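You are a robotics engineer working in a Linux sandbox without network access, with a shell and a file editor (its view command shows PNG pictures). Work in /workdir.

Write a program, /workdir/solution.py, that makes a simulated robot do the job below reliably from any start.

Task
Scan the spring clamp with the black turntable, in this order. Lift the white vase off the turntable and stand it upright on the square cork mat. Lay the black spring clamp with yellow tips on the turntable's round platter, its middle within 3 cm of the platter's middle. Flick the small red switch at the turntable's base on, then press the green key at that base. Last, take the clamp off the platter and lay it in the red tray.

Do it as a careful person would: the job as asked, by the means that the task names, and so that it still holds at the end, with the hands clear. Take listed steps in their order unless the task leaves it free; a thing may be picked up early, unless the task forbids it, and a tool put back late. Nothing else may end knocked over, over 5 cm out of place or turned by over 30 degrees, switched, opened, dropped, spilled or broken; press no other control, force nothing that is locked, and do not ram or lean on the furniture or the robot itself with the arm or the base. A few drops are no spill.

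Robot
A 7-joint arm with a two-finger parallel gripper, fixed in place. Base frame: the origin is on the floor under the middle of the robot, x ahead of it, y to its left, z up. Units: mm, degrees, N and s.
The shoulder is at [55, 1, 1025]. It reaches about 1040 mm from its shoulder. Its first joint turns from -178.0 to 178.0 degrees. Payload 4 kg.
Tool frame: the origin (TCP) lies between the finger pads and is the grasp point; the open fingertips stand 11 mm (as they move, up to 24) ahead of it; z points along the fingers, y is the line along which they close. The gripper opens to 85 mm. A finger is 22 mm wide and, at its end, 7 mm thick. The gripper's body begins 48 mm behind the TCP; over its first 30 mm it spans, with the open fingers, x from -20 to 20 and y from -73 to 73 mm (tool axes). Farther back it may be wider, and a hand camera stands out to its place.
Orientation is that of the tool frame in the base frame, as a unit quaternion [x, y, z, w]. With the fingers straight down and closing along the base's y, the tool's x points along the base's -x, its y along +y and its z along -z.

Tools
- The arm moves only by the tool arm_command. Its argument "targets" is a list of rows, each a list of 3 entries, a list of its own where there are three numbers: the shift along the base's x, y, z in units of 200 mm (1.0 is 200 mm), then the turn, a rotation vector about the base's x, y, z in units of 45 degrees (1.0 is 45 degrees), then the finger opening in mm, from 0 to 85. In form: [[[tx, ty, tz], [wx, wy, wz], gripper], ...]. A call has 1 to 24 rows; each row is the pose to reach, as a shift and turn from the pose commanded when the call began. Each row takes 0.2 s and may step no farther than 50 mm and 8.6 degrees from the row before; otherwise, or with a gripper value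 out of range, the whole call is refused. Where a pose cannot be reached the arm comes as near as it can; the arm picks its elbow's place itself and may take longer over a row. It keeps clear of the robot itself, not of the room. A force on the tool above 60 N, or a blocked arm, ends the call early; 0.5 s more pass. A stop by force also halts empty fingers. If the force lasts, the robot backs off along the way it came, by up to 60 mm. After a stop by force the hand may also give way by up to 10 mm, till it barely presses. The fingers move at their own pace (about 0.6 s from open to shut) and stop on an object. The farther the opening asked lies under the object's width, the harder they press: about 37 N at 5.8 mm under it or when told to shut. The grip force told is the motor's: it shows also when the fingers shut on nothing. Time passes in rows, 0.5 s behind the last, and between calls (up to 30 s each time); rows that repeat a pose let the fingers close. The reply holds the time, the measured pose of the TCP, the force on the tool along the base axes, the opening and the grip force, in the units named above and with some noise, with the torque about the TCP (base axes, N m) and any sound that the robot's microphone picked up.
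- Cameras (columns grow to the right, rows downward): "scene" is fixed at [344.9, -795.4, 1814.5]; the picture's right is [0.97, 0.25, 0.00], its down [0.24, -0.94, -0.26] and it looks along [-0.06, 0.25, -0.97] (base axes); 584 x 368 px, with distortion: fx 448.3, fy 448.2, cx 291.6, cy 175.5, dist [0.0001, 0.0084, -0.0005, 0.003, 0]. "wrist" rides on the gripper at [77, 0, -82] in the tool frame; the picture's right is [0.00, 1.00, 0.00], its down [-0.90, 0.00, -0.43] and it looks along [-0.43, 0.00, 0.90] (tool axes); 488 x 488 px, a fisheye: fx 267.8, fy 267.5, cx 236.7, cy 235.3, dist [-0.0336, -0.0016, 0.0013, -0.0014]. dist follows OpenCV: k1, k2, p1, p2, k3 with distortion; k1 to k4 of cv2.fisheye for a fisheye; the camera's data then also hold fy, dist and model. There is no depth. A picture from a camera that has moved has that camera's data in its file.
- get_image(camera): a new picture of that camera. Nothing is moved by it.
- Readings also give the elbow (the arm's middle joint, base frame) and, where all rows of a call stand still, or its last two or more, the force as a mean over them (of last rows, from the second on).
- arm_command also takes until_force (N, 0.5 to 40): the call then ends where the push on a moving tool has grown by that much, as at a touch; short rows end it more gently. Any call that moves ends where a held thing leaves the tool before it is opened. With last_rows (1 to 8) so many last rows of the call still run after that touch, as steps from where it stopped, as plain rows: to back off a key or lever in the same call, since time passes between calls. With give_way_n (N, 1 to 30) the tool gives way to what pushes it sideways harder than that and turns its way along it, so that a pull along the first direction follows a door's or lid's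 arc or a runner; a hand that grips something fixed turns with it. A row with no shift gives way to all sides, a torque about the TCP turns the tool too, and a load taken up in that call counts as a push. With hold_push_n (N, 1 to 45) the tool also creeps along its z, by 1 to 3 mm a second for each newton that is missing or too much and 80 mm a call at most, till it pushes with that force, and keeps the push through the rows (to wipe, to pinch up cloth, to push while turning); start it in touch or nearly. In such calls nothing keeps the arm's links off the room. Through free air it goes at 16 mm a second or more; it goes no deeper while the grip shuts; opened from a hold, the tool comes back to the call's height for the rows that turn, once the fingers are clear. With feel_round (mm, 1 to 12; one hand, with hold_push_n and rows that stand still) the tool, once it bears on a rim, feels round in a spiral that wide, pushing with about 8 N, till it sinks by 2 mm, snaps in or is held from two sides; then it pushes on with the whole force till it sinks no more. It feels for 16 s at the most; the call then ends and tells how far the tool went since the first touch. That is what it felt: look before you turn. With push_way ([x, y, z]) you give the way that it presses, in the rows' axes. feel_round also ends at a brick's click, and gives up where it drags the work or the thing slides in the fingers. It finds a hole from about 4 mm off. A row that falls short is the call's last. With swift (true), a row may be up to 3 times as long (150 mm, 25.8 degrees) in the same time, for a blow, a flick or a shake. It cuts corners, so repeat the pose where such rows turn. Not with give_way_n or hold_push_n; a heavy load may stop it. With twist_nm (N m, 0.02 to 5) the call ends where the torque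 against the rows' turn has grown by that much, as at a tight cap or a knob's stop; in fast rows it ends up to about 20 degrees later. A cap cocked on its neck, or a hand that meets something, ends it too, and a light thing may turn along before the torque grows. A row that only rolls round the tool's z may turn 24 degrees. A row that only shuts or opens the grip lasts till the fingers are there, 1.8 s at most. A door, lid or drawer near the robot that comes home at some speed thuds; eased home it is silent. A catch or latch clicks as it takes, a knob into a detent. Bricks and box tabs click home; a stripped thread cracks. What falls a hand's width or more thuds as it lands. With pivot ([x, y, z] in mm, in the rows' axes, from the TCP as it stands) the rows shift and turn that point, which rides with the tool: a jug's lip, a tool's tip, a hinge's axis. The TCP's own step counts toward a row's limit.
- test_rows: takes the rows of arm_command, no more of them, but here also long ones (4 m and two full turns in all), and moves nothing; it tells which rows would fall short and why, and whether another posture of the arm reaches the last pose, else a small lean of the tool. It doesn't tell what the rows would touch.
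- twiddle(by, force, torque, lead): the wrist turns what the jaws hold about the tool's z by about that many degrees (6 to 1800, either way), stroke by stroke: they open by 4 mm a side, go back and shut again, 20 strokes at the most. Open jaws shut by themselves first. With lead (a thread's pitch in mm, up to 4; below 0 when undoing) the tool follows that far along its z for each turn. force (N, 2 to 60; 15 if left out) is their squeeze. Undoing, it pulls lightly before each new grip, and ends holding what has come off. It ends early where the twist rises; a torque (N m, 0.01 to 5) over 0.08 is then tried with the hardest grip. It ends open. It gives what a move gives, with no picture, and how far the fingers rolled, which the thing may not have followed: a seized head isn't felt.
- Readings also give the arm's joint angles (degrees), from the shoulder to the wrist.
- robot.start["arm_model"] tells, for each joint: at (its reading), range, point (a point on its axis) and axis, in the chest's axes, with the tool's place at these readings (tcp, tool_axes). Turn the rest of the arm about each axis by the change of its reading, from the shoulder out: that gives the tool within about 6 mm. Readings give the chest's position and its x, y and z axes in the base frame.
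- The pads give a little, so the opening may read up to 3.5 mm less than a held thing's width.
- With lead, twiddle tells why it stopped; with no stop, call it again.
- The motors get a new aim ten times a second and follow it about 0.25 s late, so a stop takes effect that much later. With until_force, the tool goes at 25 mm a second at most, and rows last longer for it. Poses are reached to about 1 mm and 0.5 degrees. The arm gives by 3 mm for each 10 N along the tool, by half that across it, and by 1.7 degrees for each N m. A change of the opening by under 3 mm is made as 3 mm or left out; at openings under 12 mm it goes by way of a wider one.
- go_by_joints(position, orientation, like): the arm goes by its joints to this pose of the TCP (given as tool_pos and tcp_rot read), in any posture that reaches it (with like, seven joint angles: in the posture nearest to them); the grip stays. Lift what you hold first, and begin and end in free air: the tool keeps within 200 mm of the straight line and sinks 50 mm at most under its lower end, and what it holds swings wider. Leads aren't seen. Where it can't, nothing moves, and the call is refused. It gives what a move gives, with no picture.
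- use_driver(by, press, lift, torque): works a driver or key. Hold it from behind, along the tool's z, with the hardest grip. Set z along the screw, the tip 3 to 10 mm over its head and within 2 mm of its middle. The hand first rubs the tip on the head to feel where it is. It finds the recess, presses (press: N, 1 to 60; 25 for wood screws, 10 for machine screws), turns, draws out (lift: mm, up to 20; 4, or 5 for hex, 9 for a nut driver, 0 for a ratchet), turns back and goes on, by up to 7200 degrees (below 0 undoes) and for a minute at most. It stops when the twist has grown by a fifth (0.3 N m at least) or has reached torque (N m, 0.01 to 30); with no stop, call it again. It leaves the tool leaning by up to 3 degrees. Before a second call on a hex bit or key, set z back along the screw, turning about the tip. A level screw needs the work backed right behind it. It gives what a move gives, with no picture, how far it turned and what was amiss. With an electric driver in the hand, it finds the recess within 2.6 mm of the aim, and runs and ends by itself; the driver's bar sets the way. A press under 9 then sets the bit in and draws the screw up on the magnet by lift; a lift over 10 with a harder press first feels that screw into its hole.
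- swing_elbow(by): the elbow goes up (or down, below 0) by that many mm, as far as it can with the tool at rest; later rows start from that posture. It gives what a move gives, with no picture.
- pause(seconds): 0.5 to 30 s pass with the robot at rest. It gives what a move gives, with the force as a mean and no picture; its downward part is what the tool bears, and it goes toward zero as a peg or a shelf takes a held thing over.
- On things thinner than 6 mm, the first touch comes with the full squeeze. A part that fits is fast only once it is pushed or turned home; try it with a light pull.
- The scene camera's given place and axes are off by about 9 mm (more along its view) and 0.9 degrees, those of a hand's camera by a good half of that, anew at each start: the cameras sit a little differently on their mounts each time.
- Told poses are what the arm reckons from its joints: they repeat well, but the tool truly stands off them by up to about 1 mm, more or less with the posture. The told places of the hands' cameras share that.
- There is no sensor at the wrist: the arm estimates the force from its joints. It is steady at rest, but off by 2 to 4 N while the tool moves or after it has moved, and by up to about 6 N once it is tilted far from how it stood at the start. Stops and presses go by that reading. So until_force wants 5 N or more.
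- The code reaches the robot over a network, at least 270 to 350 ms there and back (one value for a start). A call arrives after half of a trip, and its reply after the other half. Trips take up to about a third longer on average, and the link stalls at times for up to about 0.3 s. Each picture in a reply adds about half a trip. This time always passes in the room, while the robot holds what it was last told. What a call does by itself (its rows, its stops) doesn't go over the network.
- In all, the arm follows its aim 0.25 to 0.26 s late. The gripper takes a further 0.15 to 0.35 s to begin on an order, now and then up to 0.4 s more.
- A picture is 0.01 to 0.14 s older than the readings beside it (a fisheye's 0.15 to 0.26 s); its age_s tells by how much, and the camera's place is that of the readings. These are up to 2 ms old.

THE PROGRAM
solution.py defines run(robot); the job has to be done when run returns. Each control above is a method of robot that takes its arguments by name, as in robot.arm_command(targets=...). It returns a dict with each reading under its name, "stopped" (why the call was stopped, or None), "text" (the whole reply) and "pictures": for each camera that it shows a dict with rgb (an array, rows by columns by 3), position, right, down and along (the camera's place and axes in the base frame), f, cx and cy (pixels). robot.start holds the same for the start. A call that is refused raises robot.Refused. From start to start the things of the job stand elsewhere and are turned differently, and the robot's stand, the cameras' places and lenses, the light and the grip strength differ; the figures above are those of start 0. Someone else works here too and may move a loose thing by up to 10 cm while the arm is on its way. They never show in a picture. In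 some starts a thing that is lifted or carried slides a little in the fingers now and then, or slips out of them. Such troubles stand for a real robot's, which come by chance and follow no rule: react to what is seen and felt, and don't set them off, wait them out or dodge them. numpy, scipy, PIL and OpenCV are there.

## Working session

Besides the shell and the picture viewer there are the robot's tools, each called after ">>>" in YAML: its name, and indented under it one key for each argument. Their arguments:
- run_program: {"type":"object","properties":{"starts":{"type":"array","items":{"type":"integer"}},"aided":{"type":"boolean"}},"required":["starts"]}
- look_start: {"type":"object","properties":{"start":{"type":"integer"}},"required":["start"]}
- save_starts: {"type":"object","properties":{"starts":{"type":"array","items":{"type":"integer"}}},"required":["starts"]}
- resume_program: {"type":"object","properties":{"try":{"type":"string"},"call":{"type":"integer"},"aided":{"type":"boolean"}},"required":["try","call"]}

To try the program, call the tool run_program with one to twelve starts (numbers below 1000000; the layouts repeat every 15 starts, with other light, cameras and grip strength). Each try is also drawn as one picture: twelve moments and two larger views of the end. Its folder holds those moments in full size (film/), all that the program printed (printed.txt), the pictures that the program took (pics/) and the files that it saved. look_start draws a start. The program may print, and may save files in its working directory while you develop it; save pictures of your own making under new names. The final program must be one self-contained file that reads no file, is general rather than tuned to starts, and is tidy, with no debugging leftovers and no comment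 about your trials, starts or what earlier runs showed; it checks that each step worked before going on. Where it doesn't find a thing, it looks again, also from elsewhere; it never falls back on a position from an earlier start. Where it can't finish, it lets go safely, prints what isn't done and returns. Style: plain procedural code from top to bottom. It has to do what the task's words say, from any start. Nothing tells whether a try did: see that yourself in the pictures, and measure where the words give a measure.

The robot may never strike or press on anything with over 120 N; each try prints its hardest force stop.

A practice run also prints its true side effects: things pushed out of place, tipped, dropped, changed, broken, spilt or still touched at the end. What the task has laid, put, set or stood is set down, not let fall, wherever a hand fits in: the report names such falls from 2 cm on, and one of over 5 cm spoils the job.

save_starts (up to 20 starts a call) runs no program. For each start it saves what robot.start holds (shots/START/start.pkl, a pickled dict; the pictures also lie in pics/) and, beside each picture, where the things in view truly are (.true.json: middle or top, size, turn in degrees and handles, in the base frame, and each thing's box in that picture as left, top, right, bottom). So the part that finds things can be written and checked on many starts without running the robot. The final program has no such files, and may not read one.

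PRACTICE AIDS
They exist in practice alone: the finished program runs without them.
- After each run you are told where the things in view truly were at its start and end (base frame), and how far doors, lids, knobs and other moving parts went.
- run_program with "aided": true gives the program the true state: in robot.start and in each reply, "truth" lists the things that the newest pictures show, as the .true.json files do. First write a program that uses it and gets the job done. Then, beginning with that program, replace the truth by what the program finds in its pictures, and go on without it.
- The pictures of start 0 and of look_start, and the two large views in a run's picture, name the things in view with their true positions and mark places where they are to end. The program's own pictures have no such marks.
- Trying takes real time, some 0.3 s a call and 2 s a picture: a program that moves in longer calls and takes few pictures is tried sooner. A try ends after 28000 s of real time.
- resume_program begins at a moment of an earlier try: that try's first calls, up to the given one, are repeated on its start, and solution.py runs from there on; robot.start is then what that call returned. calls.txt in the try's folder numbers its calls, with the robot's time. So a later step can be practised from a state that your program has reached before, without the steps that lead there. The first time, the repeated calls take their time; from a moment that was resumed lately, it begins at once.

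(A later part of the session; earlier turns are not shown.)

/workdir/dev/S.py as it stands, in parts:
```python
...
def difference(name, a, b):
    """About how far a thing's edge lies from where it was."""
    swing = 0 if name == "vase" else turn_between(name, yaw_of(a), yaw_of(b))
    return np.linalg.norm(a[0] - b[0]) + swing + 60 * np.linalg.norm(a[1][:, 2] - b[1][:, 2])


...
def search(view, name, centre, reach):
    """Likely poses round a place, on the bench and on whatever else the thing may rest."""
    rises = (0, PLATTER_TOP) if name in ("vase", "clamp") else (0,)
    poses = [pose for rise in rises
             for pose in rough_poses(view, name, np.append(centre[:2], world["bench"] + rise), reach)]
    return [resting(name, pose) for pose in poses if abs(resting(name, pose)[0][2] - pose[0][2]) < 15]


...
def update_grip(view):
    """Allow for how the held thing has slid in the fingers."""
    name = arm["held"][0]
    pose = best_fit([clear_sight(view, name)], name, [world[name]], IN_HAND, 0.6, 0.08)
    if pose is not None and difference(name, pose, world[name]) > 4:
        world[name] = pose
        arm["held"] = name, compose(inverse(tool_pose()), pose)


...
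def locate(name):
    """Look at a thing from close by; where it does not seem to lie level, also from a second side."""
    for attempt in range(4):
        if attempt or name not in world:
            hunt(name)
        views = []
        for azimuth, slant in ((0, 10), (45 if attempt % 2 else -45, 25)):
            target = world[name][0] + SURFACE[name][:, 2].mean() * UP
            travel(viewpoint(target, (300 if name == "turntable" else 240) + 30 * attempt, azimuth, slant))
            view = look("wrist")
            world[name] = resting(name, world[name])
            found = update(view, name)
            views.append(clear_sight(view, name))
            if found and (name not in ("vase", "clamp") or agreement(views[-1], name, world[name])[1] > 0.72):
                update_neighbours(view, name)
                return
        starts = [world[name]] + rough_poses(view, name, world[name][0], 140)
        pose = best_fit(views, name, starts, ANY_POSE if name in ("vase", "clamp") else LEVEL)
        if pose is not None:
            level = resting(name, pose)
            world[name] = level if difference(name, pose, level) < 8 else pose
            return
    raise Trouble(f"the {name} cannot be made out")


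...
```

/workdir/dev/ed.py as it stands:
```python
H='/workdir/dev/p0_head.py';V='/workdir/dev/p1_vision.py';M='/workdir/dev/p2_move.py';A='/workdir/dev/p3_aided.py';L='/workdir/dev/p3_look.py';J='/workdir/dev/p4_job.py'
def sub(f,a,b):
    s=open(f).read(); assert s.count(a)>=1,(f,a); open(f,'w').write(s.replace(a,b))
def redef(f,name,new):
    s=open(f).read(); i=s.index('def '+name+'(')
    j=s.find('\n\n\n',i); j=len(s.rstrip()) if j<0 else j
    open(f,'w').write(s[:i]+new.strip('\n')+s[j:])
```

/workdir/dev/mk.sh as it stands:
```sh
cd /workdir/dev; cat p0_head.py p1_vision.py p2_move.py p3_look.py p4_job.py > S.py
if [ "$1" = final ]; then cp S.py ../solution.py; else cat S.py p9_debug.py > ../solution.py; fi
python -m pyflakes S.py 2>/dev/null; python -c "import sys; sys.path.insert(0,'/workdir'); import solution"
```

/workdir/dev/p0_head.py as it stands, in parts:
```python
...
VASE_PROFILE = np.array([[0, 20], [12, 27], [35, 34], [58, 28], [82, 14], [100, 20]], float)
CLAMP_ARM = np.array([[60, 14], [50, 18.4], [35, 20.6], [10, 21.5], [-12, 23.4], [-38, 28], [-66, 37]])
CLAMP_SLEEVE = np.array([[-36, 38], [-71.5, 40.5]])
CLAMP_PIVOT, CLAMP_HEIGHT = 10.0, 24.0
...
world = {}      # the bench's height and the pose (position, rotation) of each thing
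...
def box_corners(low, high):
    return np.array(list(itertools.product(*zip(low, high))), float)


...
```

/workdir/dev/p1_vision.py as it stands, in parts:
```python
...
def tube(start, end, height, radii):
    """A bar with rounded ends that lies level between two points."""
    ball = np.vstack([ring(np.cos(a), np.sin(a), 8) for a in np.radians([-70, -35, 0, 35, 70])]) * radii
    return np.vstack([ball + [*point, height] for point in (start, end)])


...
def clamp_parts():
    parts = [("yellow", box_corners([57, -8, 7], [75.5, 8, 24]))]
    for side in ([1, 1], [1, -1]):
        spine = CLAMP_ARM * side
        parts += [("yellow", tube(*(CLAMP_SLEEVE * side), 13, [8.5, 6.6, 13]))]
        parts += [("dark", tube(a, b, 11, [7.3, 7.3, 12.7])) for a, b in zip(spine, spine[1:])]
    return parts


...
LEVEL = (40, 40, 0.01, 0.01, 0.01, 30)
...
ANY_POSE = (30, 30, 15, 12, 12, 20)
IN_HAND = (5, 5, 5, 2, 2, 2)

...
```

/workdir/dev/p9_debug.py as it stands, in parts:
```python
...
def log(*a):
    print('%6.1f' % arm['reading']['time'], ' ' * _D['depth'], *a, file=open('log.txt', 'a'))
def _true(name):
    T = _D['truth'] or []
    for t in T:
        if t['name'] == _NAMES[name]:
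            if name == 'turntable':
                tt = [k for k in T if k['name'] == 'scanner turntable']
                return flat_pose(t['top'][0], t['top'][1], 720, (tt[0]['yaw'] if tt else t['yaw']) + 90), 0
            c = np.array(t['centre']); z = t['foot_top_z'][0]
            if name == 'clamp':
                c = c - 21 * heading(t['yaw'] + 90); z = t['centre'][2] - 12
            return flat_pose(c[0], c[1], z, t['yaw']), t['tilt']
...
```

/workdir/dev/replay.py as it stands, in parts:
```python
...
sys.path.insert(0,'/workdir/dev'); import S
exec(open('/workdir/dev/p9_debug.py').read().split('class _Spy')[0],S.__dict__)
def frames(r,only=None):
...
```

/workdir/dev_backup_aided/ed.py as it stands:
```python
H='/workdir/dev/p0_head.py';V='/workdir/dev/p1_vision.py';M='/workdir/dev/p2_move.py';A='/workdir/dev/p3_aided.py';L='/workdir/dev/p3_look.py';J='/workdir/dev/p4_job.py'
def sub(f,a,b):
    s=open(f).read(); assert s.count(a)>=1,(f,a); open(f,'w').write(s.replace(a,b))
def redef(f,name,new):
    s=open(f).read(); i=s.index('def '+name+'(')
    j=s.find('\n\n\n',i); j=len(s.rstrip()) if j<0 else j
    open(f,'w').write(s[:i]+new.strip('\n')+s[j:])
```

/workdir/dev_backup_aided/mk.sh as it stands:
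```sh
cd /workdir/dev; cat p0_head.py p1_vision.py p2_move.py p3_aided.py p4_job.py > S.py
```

View /tmp/all.png

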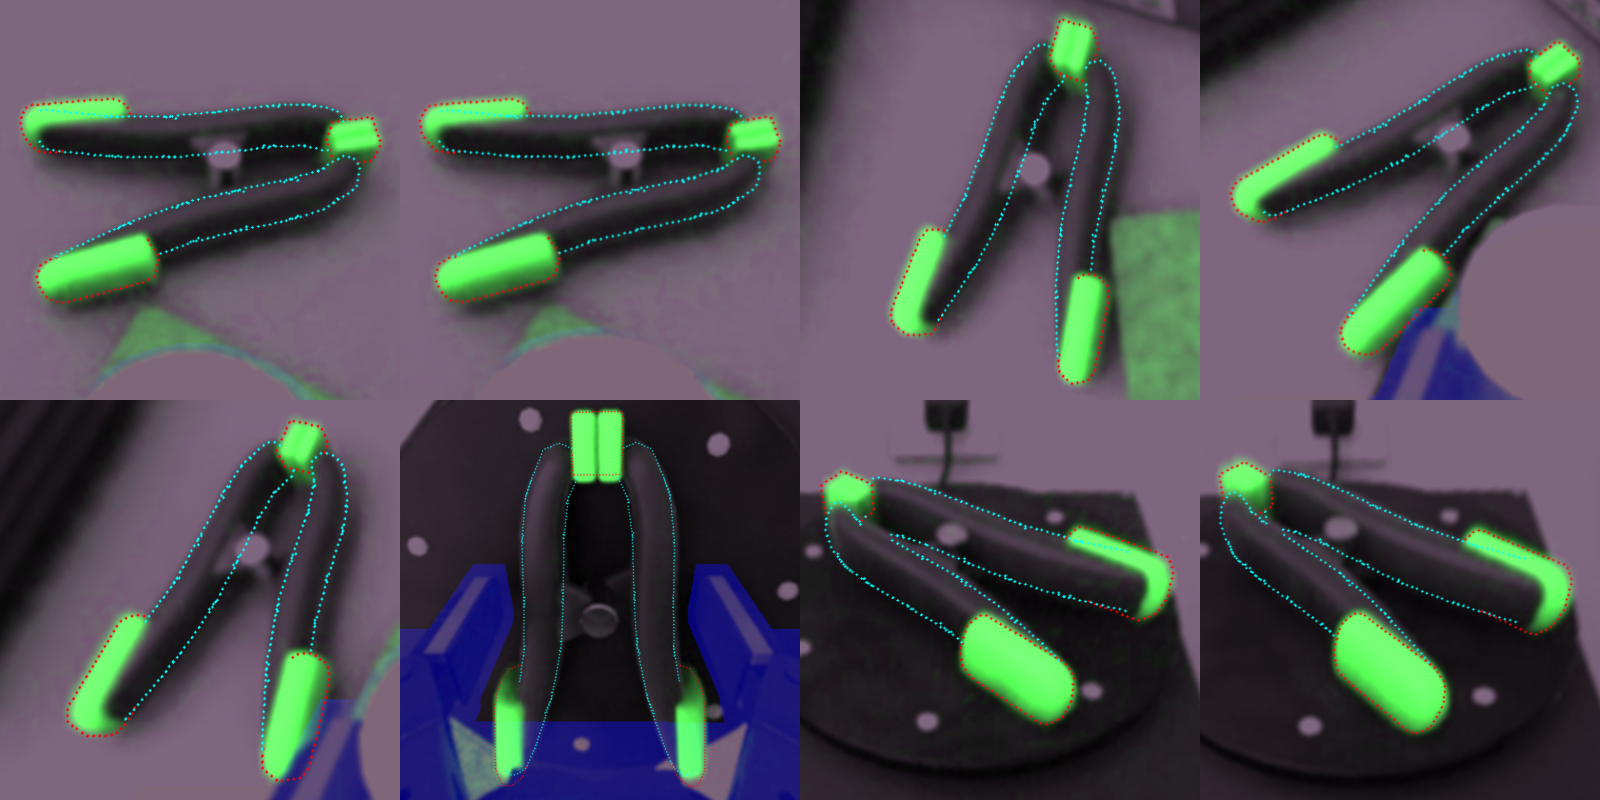

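```bash
cd /workdir; cat > /tmp/e7.py <<'E'
import sys; sys.path.insert(0,'/workdir/dev')
from ed import *
sub(H,'[[60, 14], [50, 18.4], [35, 20.6], [10, 21.5], [-12, 23.4], [-38, 28], [-66, 37]]','[[60, 13], [50, 17.6], [35, 20], [10, 21.2], [-12, 23], [-38, 28], [-66, 37]]')
sub(H,'[[-36, 38], [-71.5, 40.5]]','[[-35.6, 36.2], [-70.7, 39.5]]')
sub(V,'box_corners([57, -8, 7], [75.5, 8, 24])','box_corners([57.5, -7.4, 12], [75.6, 7.4, 24.5])')
sub(V,'13, [8.5, 6.6, 13]','12, [8.5, 8.2, 13.3]')
sub(V,'tube(a, b, 11, [7.3, 7.3, 12.7])','tube(a, b, 12.8, [7.5, 7.5, 11.3])')
sub(V,'IN_HAND = (5, 5, 5, 2, 2, 2)','IN_HAND = {"vase": (5, 5, 5, 2, 2, 2), "clamp": (5, 5, 0.5, 0.01, 0.01, 0.5)}')
sub(L,'[world[name]], IN_HAND, 0.6, 0.08)','[world[name]], IN_HAND[name], 0.5, 0.08)')
sub(L,'difference(name, pose, world[name]) > 4:','difference(name, pose, world[name]) > 5:')
sub(L,'else LEVEL)\n        if pose is not None:\n            level','else LEVEL, 0.55)\n        if pose is not None:\n            level')
sub('/workdir/dev/p9_debug.py','c - 21 *','c - 21.8 *')
E
python /tmp/e7.py; sh dev/mk.sh
cat > dev/chk.py <<'E'
"""One line a try, then only the unusual lines of its log."""
import sys,re,numpy as np
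for r in sys.argv[1:]:
    L=open(r+'/log.txt').read().split('\n'); print('==',r,L[-2].strip()[:30],'|',' '.join('%s:%s'%(m[0][0],m[1]) for m in re.findall(r'lower_until_touch (\w+) height (\S+)','\n'.join(L))),'lean',re.findall(r'lean (\d+)','\n'.join(L))[-1:],'cal',re.findall(r'calibrate.*ERR (\[.*?\] \S+)','\n'.join(L)),'room',re.findall(r'room (\d+)','\n'.join(L))[1:2],'elbow',min(map(int,re.findall(r'elbow z (\d+)','\n'.join(L)))))
    for l in L:
        m=re.search(r'ERR \[(.*?)\] (\S+) tt (\S+)',l); big=False
        if m and ' spot ' not in l:
            e=np.array(m[1].split(),float); big=np.linalg.norm(e)>4.5 or float(m[2])>3 or (float(m[3])>5 and ' tray' not in l)
        if big or re.search(r'NOTFOUND|FAILED|SHORT|REFUSED|LETDOWN|go_by|thud|False.*cam|push_key False',l) or ('stop:' in l and 'as much as was asked' not in l): print('  ',re.sub(r' +',' ',l)[:165])
E
```

```text
(no output)
```

>>> run_program:
  starts: [0,1,3,5,6,7,8,10,11,12,13,14]
  aided: true

```text
start 0: the program ran to its end; ended at 213 s after 102 calls; force stops 0; side effects: none; picture: runs/010_start0/film.png
truly, at the start (base frame, mm): plaster vase model middle [526.0, -714.0, 837.0], turned 50.0 degrees; cork box liner middle [196.0, -596.0, 725.0], turned 82.0 degrees; spring clamp middle [325.0, -656.0, 732.0], turned -90.0 degrees; scanner platter top [520.0, -670.0, 787.0], turned 180.0 degrees; scanner turntable power switch middle [608.0, -538.0, 742.0], turned to -0.0 degrees (shut 0.0, open 50.0); scanner turntable scan key middle [435.0, -544.0, 748.0], slid to -0.0 (shut 0.0, open 4.0); reject tray middle [109.0, -852.0, 737.0], turned 28.0 degrees
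truly, at the end (base frame, mm): plaster vase model middle [183.0, -589.0, 780.0], turned -17.0 degrees; cork box liner middle [196.0, -596.0, 725.0], turned 82.0 degrees; spring clamp middle [128.0, -882.0, 736.0], turned -129.0 degrees; scanner platter top [520.0, -670.0, 787.0], turned -176.0 degrees; scanner turntable power switch middle [608.0, -538.0, 753.0], turned to 50.0 degrees (shut 0.0, open 50.0); scanner turntable scan key middle [435.0, -544.0, 748.0], slid to -0.0 (shut 0.0, open 4.0); reject tray middle [109.0, -849.0, 737.0], turned 28.0 degrees
truly, parts that move: scanner turntable power switch turns from 0 (shut) to 50 (open) degrees: -0 at the start, -0 to 50 on the way, 50 at the end; scanner turntable scan key slides from 0 (shut) to 4 (open) mm: -0 at the start, -0 to 4 on the way, -0 at the end; scanner turntable platter turns from 0 (shut) to 360 (open) degrees: 0 at the start, 0 to 3.6 on the way, 3.6 at the end; laser welder emergency stop slides from 0 (shut) to 8 (open) mm: 0 at the start, 0 to 0 on the way, 0 at the end
Done: the vase stands on the mat, the clamp was scanned and lies in the tray.

start 1: the program ran to its end; ended at 225 s after 107 calls; force stops 0; side effects: none; picture: runs/010_start1/film.png
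truly, at the start (base frame, mm): plaster vase model middle [499.0, 545.0, 837.0], turned 35.0 degrees; cork box liner middle [467.0, 270.0, 725.0], turned 9.0 degrees; spring clamp middle [407.0, 400.0, 732.0], turned 0.0 degrees; scanner platter top [520.0, 570.0, 787.0], turned -90.0 degrees; scanner turntable power switch middle [387.0, 658.0, 742.0], turned to -0.0 degrees (shut 0.0, open 50.0); scanner turntable scan key middle [394.0, 485.0, 748.0], slid to -0.0 (shut 0.0, open 4.0); reject tray middle [674.0, 285.0, 737.0], turned 160.0 degrees
truly, at the end (base frame, mm): plaster vase model middle [474.0, 257.0, 780.0], turned -19.0 degrees; cork box liner middle [467.0, 270.0, 725.0], turned 9.0 degrees; spring clamp middle [681.0, 305.0, 736.0], turned -20.0 degrees; scanner platter top [520.0, 570.0, 787.0], turned -90.0 degrees; scanner turntable power switch middle [388.0, 658.0, 753.0], turned to 50.0 degrees (shut 0.0, open 50.0); scanner turntable scan key middle [394.0, 485.0, 748.0], slid to -0.0 (shut 0.0, open 4.0); reject tray middle [674.0, 285.0, 737.0], turned 160.0 degrees; scanner turntable platter middle [520.0, 570.0, 782.0], turned to -0.3 degrees (shut 0.0, open 360.0)
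truly, parts that move: scanner turntable power switch turns from 0 (shut) to 50 (open) degrees: -0 at the start, -0 to 50 on the way, 50 at the end; scanner turntable scan key slides from 0 (shut) to 4 (open) mm: -0 at the start, -0 to 4 on the way, -0 at the end; scanner turntable platter turns from 0 (shut) to 360 (open) degrees: 0 at the start, -0.3 to 0 on the way, -0.3 at the end; laser welder emergency stop slides from 0 (shut) to 8 (open) mm: 0 at the start, 0 to 0 on the way, 0 at the end
Done: the vase stands on the mat, the clamp was scanned and lies in the tray.

start 3: the program ran to its end; ended at 225 s after 109 calls; force stops 0; side effects: none; picture: runs/010_start3/film.png
truly, at the start (base frame, mm): plaster vase model middle [611.0, -593.0, 837.0], turned -157.0 degrees; cork box liner middle [193.0, -538.0, 725.0], turned -57.0 degrees; spring clamp middle [374.0, -582.0, 732.0], turned -90.0 degrees; scanner platter top [620.0, -620.0, 787.0], turned 180.0 degrees; scanner turntable power switch middle [708.0, -488.0, 742.0], turned to -0.0 degrees (shut 0.0, open 50.0); scanner turntable scan key middle [535.0, -494.0, 748.0], slid to -0.0 (shut 0.0, open 4.0); reject tray middle [327.0, -800.0, 737.0], turned 21.0 degrees
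truly, at the end (base frame, mm): plaster vase model middle [195.0, -537.0, 780.0], turned -149.0 degrees; cork box liner middle [193.0, -538.0, 725.0], turned -57.0 degrees; spring clamp middle [636.0, -605.0, 799.0], turned -48.0 degrees; scanner platter top [619.0, -620.0, 787.0], turned -179.0 degrees; scanner turntable power switch middle [707.0, -487.0, 742.0], turned to 0.0 degrees (shut 0.0, open 50.0); scanner turntable scan key middle [534.0, -494.0, 748.0], slid to -0.0 (shut 0.0, open 4.0); reject tray middle [327.0, -800.0, 737.0], turned 21.0 degrees; scanner turntable platter middle [619.0, -620.0, 782.0], turned to 1.2 degrees (shut 0.0, open 360.0); scanner turntable middle [619.0, -620.0, 747.0], turned -180.0 degrees
truly, parts that move: scanner turntable power switch turns from 0 (shut) to 50 (open) degrees: -0 at the start, -0 to 3.5 on the way, 0 at the end; scanner turntable scan key slides from 0 (shut) to 4 (open) mm: -0 at the start, -0 to -0 on the way, -0 at the end; scanner turntable platter turns from 0 (shut) to 360 (open) degrees: 0 at the start, -0.7 to 1.2 on the way, 1.2 at the end; laser welder emergency stop slides from 0 (shut) to 8 (open) mm: 0 at the start, 0 to 0 on the way, 0 at the end
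Stopped: the switch does not stay on.  Not done: flicking the switch on; pressing the key; laying the clamp in the tray; checking that the vase still stands on the mat.

start 5: the program ran to its end; ended at 256 s after 123 calls; force stops 0; side effects: none; picture: runs/010_start5/film.png
truly, at the start (base frame, mm): plaster vase model middle [630.0, 597.0, 837.0], turned 176.0 degrees; cork box liner middle [777.0, 129.0, 725.0], turned -36.0 degrees; spring clamp middle [688.0, 352.0, 732.0], turned 0.0 degrees; scanner platter top [670.0, 570.0, 787.0], turned -90.0 degrees; scanner turntable power switch middle [537.0, 658.0, 742.0], turned to -0.0 degrees (shut 0.0, open 50.0); scanner turntable scan key middle [544.0, 485.0, 748.0], slid to -0.0 (shut 0.0, open 4.0); reject tray middle [850.0, 350.0, 737.0], turned -90.0 degrees
truly, at the end (base frame, mm): plaster vase model middle [777.0, 129.0, 780.0], turned 166.0 degrees; cork box liner middle [777.0, 129.0, 725.0], turned -36.0 degrees; spring clamp middle [844.0, 359.0, 736.0], turned 68.0 degrees; scanner platter top [670.0, 570.0, 787.0], turned -91.0 degrees; scanner turntable power switch middle [538.0, 658.0, 753.0], turned to 50.0 degrees (shut 0.0, open 50.0); scanner turntable scan key middle [544.0, 485.0, 748.0], slid to -0.0 (shut 0.0, open 4.0); reject tray middle [848.0, 348.0, 737.0], turned -90.0 degrees
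truly, parts that move: scanner turntable power switch turns from 0 (shut) to 50 (open) degrees: -0 at the start, -0 to 50 on the way, 50 at the end; scanner turntable scan key slides from 0 (shut) to 4 (open) mm: -0 at the start, -0 to 4 on the way, -0 at the end; scanner turntable platter turns from 0 (shut) to 360 (open) degrees: 0 at the start, -0.8 to 0 on the way, -0.8 at the end; laser welder emergency stop slides from 0 (shut) to 8 (open) mm: 0 at the start, 0 to 0 on the way, 0 at the end
Done: the vase stands on the mat, the clamp was scanned and lies in the tray.

start 6: the program ran to its end; ended at 254 s after 131 calls; force stops 0; side effects: none; picture: runs/010_start6/film.png
truly, at the start (base frame, mm): plaster vase model middle [805.0, -141.0, 837.0], turned 150.0 degrees; cork box liner middle [533.0, -516.0, 725.0], turned 39.0 degrees; spring clamp middle [595.0, -179.0, 732.0], turned -45.0 degrees; scanner platter top [771.0, -106.0, 787.0], turned -135.0 degrees; scanner turntable power switch middle [739.0, 50.0, 742.0], turned to -0.0 degrees (shut 0.0, open 50.0); scanner turntable scan key middle [622.0, -77.0, 748.0], slid to -0.0 (shut 0.0, open 4.0); reject tray middle [705.0, -416.0, 737.0], turned 21.0 degrees; scanner turntable platter middle [771.0, -106.0, 782.0], turned to 0.0 degrees (shut 0.0, open 360.0); scanner turntable middle [771.0, -106.0, 747.0], turned -135.0 degrees
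truly, at the end (base frame, mm): plaster vase model middle [531.0, -515.0, 780.0], turned 94.0 degrees; cork box liner middle [533.0, -516.0, 725.0], turned 39.0 degrees; spring clamp middle [703.0, -400.0, 736.0], turned 16.0 degrees; scanner platter top [771.0, -106.0, 787.0], turned -136.0 degrees; scanner turntable power switch middle [739.0, 50.0, 753.0], turned to 50.0 degrees (shut 0.0, open 50.0); scanner turntable scan key middle [622.0, -77.0, 748.0], slid to -0.0 (shut 0.0, open 4.0); reject tray middle [705.0, -416.0, 737.0], turned 21.0 degrees
truly, parts that move: scanner turntable power switch turns from 0 (shut) to 50 (open) degrees: -0 at the start, -0 to 50 on the way, 50 at the end; scanner turntable scan key slides from 0 (shut) to 4 (open) mm: -0 at the start, -0 to 4 on the way, -0 at the end; scanner turntable platter turns from 0 (shut) to 360 (open) degrees: 0 at the start, -0.9 to 1.1 on the way, -0.9 at the end; laser welder emergency stop slides from 0 (shut) to 8 (open) mm: 0 at the start, 0 to 0 on the way, 0 at the end
Done: the vase stands on the mat, the clamp was scanned and lies in the tray.

start 7: the program ran to its end; ended at 214 s after 104 calls; force stops 0; side effects: none; picture: runs/010_start7/film.png
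truly, at the start (base frame, mm): plaster vase model middle [574.0, 476.0, 837.0], turned -129.0 degrees; cork box liner middle [445.0, 84.0, 725.0], turned 110.0 degrees; spring clamp middle [463.0, 220.0, 732.0], turned 0.0 degrees; scanner platter top [520.0, 470.0, 787.0], turned -90.0 degrees; scanner turntable power switch middle [387.0, 558.0, 742.0], turned to -0.0 degrees (shut 0.0, open 50.0); scanner turntable scan key middle [394.0, 385.0, 748.0], slid to -0.0 (shut 0.0, open 4.0); reject tray middle [706.0, 210.0, 737.0], turned 24.0 degrees; scanner turntable platter middle [520.0, 470.0, 782.0], turned to 0.0 degrees (shut 0.0, open 360.0); scanner turntable middle [520.0, 470.0, 747.0], turned -90.0 degrees
truly, at the end (base frame, mm): plaster vase model middle [438.0, 63.0, 780.0], turned -130.0 degrees; cork box liner middle [445.0, 84.0, 725.0], turned 110.0 degrees; spring clamp middle [697.0, 227.0, 736.0], turned 24.0 degrees; scanner platter top [520.0, 470.0, 787.0], turned -90.0 degrees; scanner turntable power switch middle [387.0, 558.0, 753.0], turned to 50.0 degrees (shut 0.0, open 50.0); scanner turntable scan key middle [394.0, 385.0, 748.0], slid to -0.0 (shut 0.0, open 4.0); reject tray middle [706.0, 210.0, 737.0], turned 24.0 degrees
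truly, parts that move: scanner turntable power switch turns from 0 (shut) to 50 (open) degrees: -0 at the start, -0 to 50 on the way, 50 at the end; scanner turntable scan key slides from 0 (shut) to 4 (open) mm: -0 at the start, -0 to 4 on the way, -0 at the end; scanner turntable platter turns from 0 (shut) to 360 (open) degrees: 0 at the start, -0.3 to 0 on the way, -0.2 at the end; laser welder emergency stop slides from 0 (shut) to 8 (open) mm: 0 at the start, 0 to 0 on the way, 0 at the end
Done: the vase stands on the mat, the clamp was scanned and lies in the tray.

start 8: the program ran to its end; ended at 107 s after 55 calls; force stops 0; side effects: scan model tipped; picture: runs/010_start8/film.png
truly, at the start (base frame, mm): plaster vase model middle [558.0, 577.0, 837.0], turned -32.0 degrees; cork box liner middle [634.0, 165.0, 725.0], turned 46.0 degrees; spring clamp middle [439.0, 339.0, 732.0], turned 0.0 degrees; scanner platter top [520.0, 570.0, 787.0], turned -90.0 degrees; scanner turntable power switch middle [387.0, 658.0, 742.0], turned to -0.0 degrees (shut 0.0, open 50.0); scanner turntable scan key middle [394.0, 485.0, 748.0], slid to -0.0 (shut 0.0, open 4.0); reject tray middle [700.0, 350.0, 737.0], turned -90.0 degrees
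truly, at the end (base frame, mm): plaster vase model middle [497.0, 495.0, 816.0], turned -33.0 degrees; cork box liner middle [634.0, 165.0, 725.0], turned 46.0 degrees; spring clamp middle [439.0, 339.0, 732.0], turned 0.0 degrees; scanner platter top [520.0, 570.0, 787.0], turned -90.0 degrees; scanner turntable power switch middle [387.0, 658.0, 742.0], turned to -0.0 degrees (shut 0.0, open 50.0); scanner turntable scan key middle [394.0, 485.0, 748.0], slid to -0.0 (shut 0.0, open 4.0); reject tray middle [700.0, 350.0, 737.0], turned -90.0 degrees; scanner turntable platter middle [520.0, 570.0, 782.0], turned to -0.0 degrees (shut 0.0, open 360.0); scanner turntable middle [520.0, 570.0, 747.0], turned -90.0 degrees; scanner turntable cord middle [725.0, 573.0, 730.0]
truly, parts that move: scanner turntable power switch turns from 0 (shut) to 50 (open) degrees: -0 at the start, -0 to -0 on the way, -0 at the end; scanner turntable scan key slides from 0 (shut) to 4 (open) mm: -0 at the start, -0 to -0 on the way, -0 at the end; scanner turntable platter turns from 0 (shut) to 360 (open) degrees: 0 at the start, 0 to 0 on the way, -0 at the end; laser welder emergency stop slides from 0 (shut) to 8 (open) mm: 0 at the start, 0 to 0 on the way, 0 at the end
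Stopped: the vase cannot be made out.  Not done: standing the vase on the mat; laying the clamp on the platter; flicking the switch on; pressing the key; laying the clamp in the tray; checking that the vase still stands on the mat.

start 10: the program ran to its end; ended at 263 s after 139 calls; force stops 0; side effects: none; picture: runs/010_start10/film.png
truly, at the start (base frame, mm): plaster vase model middle [744.0, -132.0, 837.0], turned 51.0 degrees; cork box liner middle [368.0, -388.0, 725.0], turned -19.0 degrees; spring clamp middle [485.0, -244.0, 732.0], turned -45.0 degrees; scanner platter top [700.0, -106.0, 787.0], turned -135.0 degrees; scanner turntable power switch middle [668.0, 50.0, 742.0], turned to -0.0 degrees (shut 0.0, open 50.0); scanner turntable scan key middle [551.0, -77.0, 748.0], slid to -0.0 (shut 0.0, open 4.0); reject tray middle [541.0, -503.0, 737.0], turned -136.0 degrees
truly, at the end (base frame, mm): plaster vase model middle [368.0, -388.0, 780.0], turned -83.0 degrees; cork box liner middle [368.0, -388.0, 725.0], turned -19.0 degrees; spring clamp middle [525.0, -487.0, 736.0], turned 45.0 degrees; scanner platter top [701.0, -106.0, 787.0], turned -139.0 degrees; scanner turntable power switch middle [670.0, 50.0, 753.0], turned to 50.0 degrees (shut 0.0, open 50.0); scanner turntable scan key middle [552.0, -76.0, 748.0], slid to -0.0 (shut 0.0, open 4.0); reject tray middle [541.0, -503.0, 737.0], turned -136.0 degrees
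truly, parts that move: scanner turntable power switch turns from 0 (shut) to 50 (open) degrees: -0 at the start, -0 to 50 on the way, 50 at the end; scanner turntable scan key slides from 0 (shut) to 4 (open) mm: -0 at the start, -0 to 4 on the way, -0 at the end; scanner turntable platter turns from 0 (shut) to 360 (open) degrees: 0 at the start, -3.9 to 0.8 on the way, -3.9 at the end; laser welder emergency stop slides from 0 (shut) to 8 (open) mm: 0 at the start, 0 to 0 on the way, 0 at the end
Done: the vase stands on the mat, the clamp was scanned and lies in the tray.

start 11: the program ran to its end; ended at 332 s after 191 calls; force stops 0; side effects: none; picture: runs/010_start11/film.png
truly, at the start (base frame, mm): plaster vase model middle [890.0, -70.0, 837.0], turned -37.0 degrees; cork box liner middle [544.0, -459.0, 725.0], turned 141.0 degrees; spring clamp middle [591.0, -246.0, 732.0], turned -45.0 degrees; scanner platter top [841.0, -106.0, 787.0], turned -135.0 degrees; scanner turntable power switch middle [810.0, 50.0, 742.0], turned to -0.0 degrees (shut 0.0, open 50.0); scanner turntable scan key middle [692.0, -77.0, 748.0], slid to -0.0 (shut 0.0, open 4.0); reject tray middle [771.0, -437.0, 737.0], turned -142.0 degrees
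truly, at the end (base frame, mm): plaster vase model middle [544.0, -458.0, 780.0], turned -116.0 degrees; cork box liner middle [544.0, -459.0, 725.0], turned 141.0 degrees; spring clamp middle [841.0, -80.0, 799.0], turned -10.0 degrees; scanner platter top [842.0, -106.0, 787.0], turned -134.0 degrees; scanner turntable power switch middle [810.0, 50.0, 753.0], turned to 50.0 degrees (shut 0.0, open 50.0); scanner turntable scan key middle [692.0, -77.0, 748.0], slid to -0.0 (shut 0.0, open 4.0); reject tray middle [771.0, -437.0, 737.0], turned -142.0 degrees; scanner turntable platter middle [842.0, -106.0, 782.0], turned to 1.0 degrees (shut 0.0, open 360.0); scanner turntable middle [842.0, -106.0, 747.0], turned -135.0 degrees; scanner turntable cord middle [989.0, -249.0, 730.0]
truly, parts that move: scanner turntable power switch turns from 0 (shut) to 50 (open) degrees: -0 at the start, -0 to 50 on the way, 50 at the end; scanner turntable scan key slides from 0 (shut) to 4 (open) mm: -0 at the start, -0 to 4 on the way, -0 at the end; scanner turntable platter turns from 0 (shut) to 360 (open) degrees: 0 at the start, 0 to 1.1 on the way, 1 at the end; laser welder emergency stop slides from 0 (shut) to 8 (open) mm: 0 at the start, 0 to 0 on the way, 0 at the end
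Stopped: the hand finds no way to set the clamp down on the tray.  Not done: laying the clamp in the tray; checking that the vase still stands on the mat.

start 12: the program ran to its end; ended at 217 s after 104 calls; force stops 0; side effects: none; picture: runs/010_start12/film.png
truly, at the start (base frame, mm): plaster vase model middle [828.0, 2.0, 837.0], turned -132.0 degrees; cork box liner middle [523.0, -258.0, 725.0], turned -22.0 degrees; spring clamp middle [626.0, -192.0, 732.0], turned -45.0 degrees; scanner platter top [771.0, -35.0, 787.0], turned -135.0 degrees; scanner turntable power switch middle [739.0, 121.0, 742.0], turned to -0.0 degrees (shut 0.0, open 50.0); scanner turntable scan key middle [622.0, -6.0, 748.0], slid to -0.0 (shut 0.0, open 4.0); reject tray middle [743.0, -318.0, 737.0], turned -135.0 degrees; scanner turntable platter middle [771.0, -35.0, 782.0], turned to 0.0 degrees (shut 0.0, open 360.0)
truly, at the end (base frame, mm): plaster vase model middle [511.0, -264.0, 780.0], turned -137.0 degrees; cork box liner middle [523.0, -258.0, 725.0], turned -22.0 degrees; spring clamp middle [735.0, -303.0, 736.0], turned 41.0 degrees; scanner platter top [771.0, -35.0, 787.0], turned -133.0 degrees; scanner turntable power switch middle [739.0, 121.0, 753.0], turned to 50.0 degrees (shut 0.0, open 50.0); scanner turntable scan key middle [622.0, -6.0, 748.0], slid to -0.0 (shut 0.0, open 4.0); reject tray middle [743.0, -318.0, 737.0], turned -135.0 degrees
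truly, parts that move: scanner turntable power switch turns from 0 (shut) to 50 (open) degrees: -0 at the start, -0 to 50 on the way, 50 at the end; scanner turntable scan key slides from 0 (shut) to 4 (open) mm: -0 at the start, -0 to 4 on the way, -0 at the end; scanner turntable platter turns from 0 (shut) to 360 (open) degrees: 0 at the start, 0 to 3.1 on the way, 1.9 at the end; laser welder emergency stop slides from 0 (shut) to 8 (open) mm: 0 at the start, 0 to 0 on the way, 0 at the end
Done: the vase stands on the mat, the clamp was scanned and lies in the tray.

start 13: the program ran to its end; ended at 229 s after 110 calls; force stops 0; side effects: none; picture: runs/010_start13/film.png
truly, at the start (base frame, mm): plaster vase model middle [549.0, -597.0, 837.0], turned 17.0 degrees; cork box liner middle [94.0, -512.0, 725.0], turned 42.0 degrees; spring clamp middle [310.0, -475.0, 732.0], turned -90.0 degrees; scanner platter top [520.0, -570.0, 787.0], turned -180.0 degrees; scanner turntable power switch middle [608.0, -437.0, 742.0], turned to -0.0 degrees (shut 0.0, open 50.0); scanner turntable scan key middle [435.0, -444.0, 748.0], slid to -0.0 (shut 0.0, open 4.0); reject tray middle [280.0, -740.0, 737.0], turned 119.0 degrees; scanner turntable platter middle [520.0, -570.0, 782.0], turned to 0.0 degrees (shut 0.0, open 360.0); scanner turntable middle [520.0, -570.0, 747.0], turned -180.0 degrees
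truly, at the end (base frame, mm): plaster vase model middle [94.0, -509.0, 780.0], turned -60.0 degrees; cork box liner middle [94.0, -512.0, 725.0], turned 42.0 degrees; spring clamp middle [300.0, -729.0, 736.0], turned -60.0 degrees; scanner platter top [520.0, -570.0, 787.0], turned -178.0 degrees; scanner turntable power switch middle [608.0, -438.0, 753.0], turned to 50.0 degrees (shut 0.0, open 50.0); scanner turntable scan key middle [435.0, -444.0, 748.0], slid to -0.0 (shut 0.0, open 4.0); reject tray middle [280.0, -740.0, 737.0], turned 119.0 degrees
truly, parts that move: scanner turntable power switch turns from 0 (shut) to 50 (open) degrees: -0 at the start, -0 to 50 on the way, 50 at the end; scanner turntable scan key slides from 0 (shut) to 4 (open) mm: -0 at the start, -0 to 4 on the way, -0 at the end; scanner turntable platter turns from 0 (shut) to 360 (open) degrees: 0 at the start, 0 to 1.7 on the way, 1.7 at the end; laser welder emergency stop slides from 0 (shut) to 8 (open) mm: 0 at the start, 0 to 0 on the way, 0 at the end
Done: the vase stands on the mat, the clamp was scanned and lies in the tray.

start 14: the program ran to its end; ended at 204 s after 100 calls; force stops 0; side effects: none; picture: runs/010_start14/film.png
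truly, at the start (base frame, mm): plaster vase model middle [559.0, -605.0, 837.0], turned -77.0 degrees; cork box liner middle [102.0, -470.0, 725.0], turned -111.0 degrees; spring clamp middle [220.0, -568.0, 732.0], turned -90.0 degrees; scanner platter top [520.0, -570.0, 787.0], turned 180.0 degrees; scanner turntable power switch middle [608.0, -438.0, 742.0], turned to -0.0 degrees (shut 0.0, open 50.0); scanner turntable scan key middle [435.0, -444.0, 748.0], slid to -0.0 (shut 0.0, open 4.0); reject tray middle [300.0, -750.0, 737.0], turned 180.0 degrees; scanner turntable platter middle [520.0, -570.0, 782.0], turned to 0.0 degrees (shut 0.0, open 360.0); scanner turntable middle [520.0, -570.0, 747.0], turned 180.0 degrees
truly, at the end (base frame, mm): plaster vase model middle [101.0, -469.0, 780.0], turned -137.0 degrees; cork box liner middle [102.0, -470.0, 725.0], turned -111.0 degrees; spring clamp middle [306.0, -741.0, 736.0], turned -10.0 degrees; scanner platter top [520.0, -570.0, 787.0], turned -170.0 degrees; scanner turntable power switch middle [608.0, -438.0, 753.0], turned to 50.0 degrees (shut 0.0, open 50.0); scanner turntable scan key middle [435.0, -444.0, 748.0], slid to -0.0 (shut 0.0, open 4.0); reject tray middle [300.0, -750.0, 737.0], turned 180.0 degrees
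truly, parts that move: scanner turntable power switch turns from 0 (shut) to 50 (open) degrees: -0 at the start, -0 to 50 on the way, 50 at the end; scanner turntable scan key slides from 0 (shut) to 4 (open) mm: -0 at the start, -0 to 4 on the way, -0 at the end; scanner turntable platter turns from 0 (shut) to 360 (open) degrees: 0 at the start, 0 to 9.9 on the way, 9.8 at the end; laser welder emergency stop slides from 0 (shut) to 8 (open) mm: 0 at the start, 0 to 0 on the way, 0 at the end
Done: the vase stands on the mat, the clamp was scanned and lies in the tray.
```

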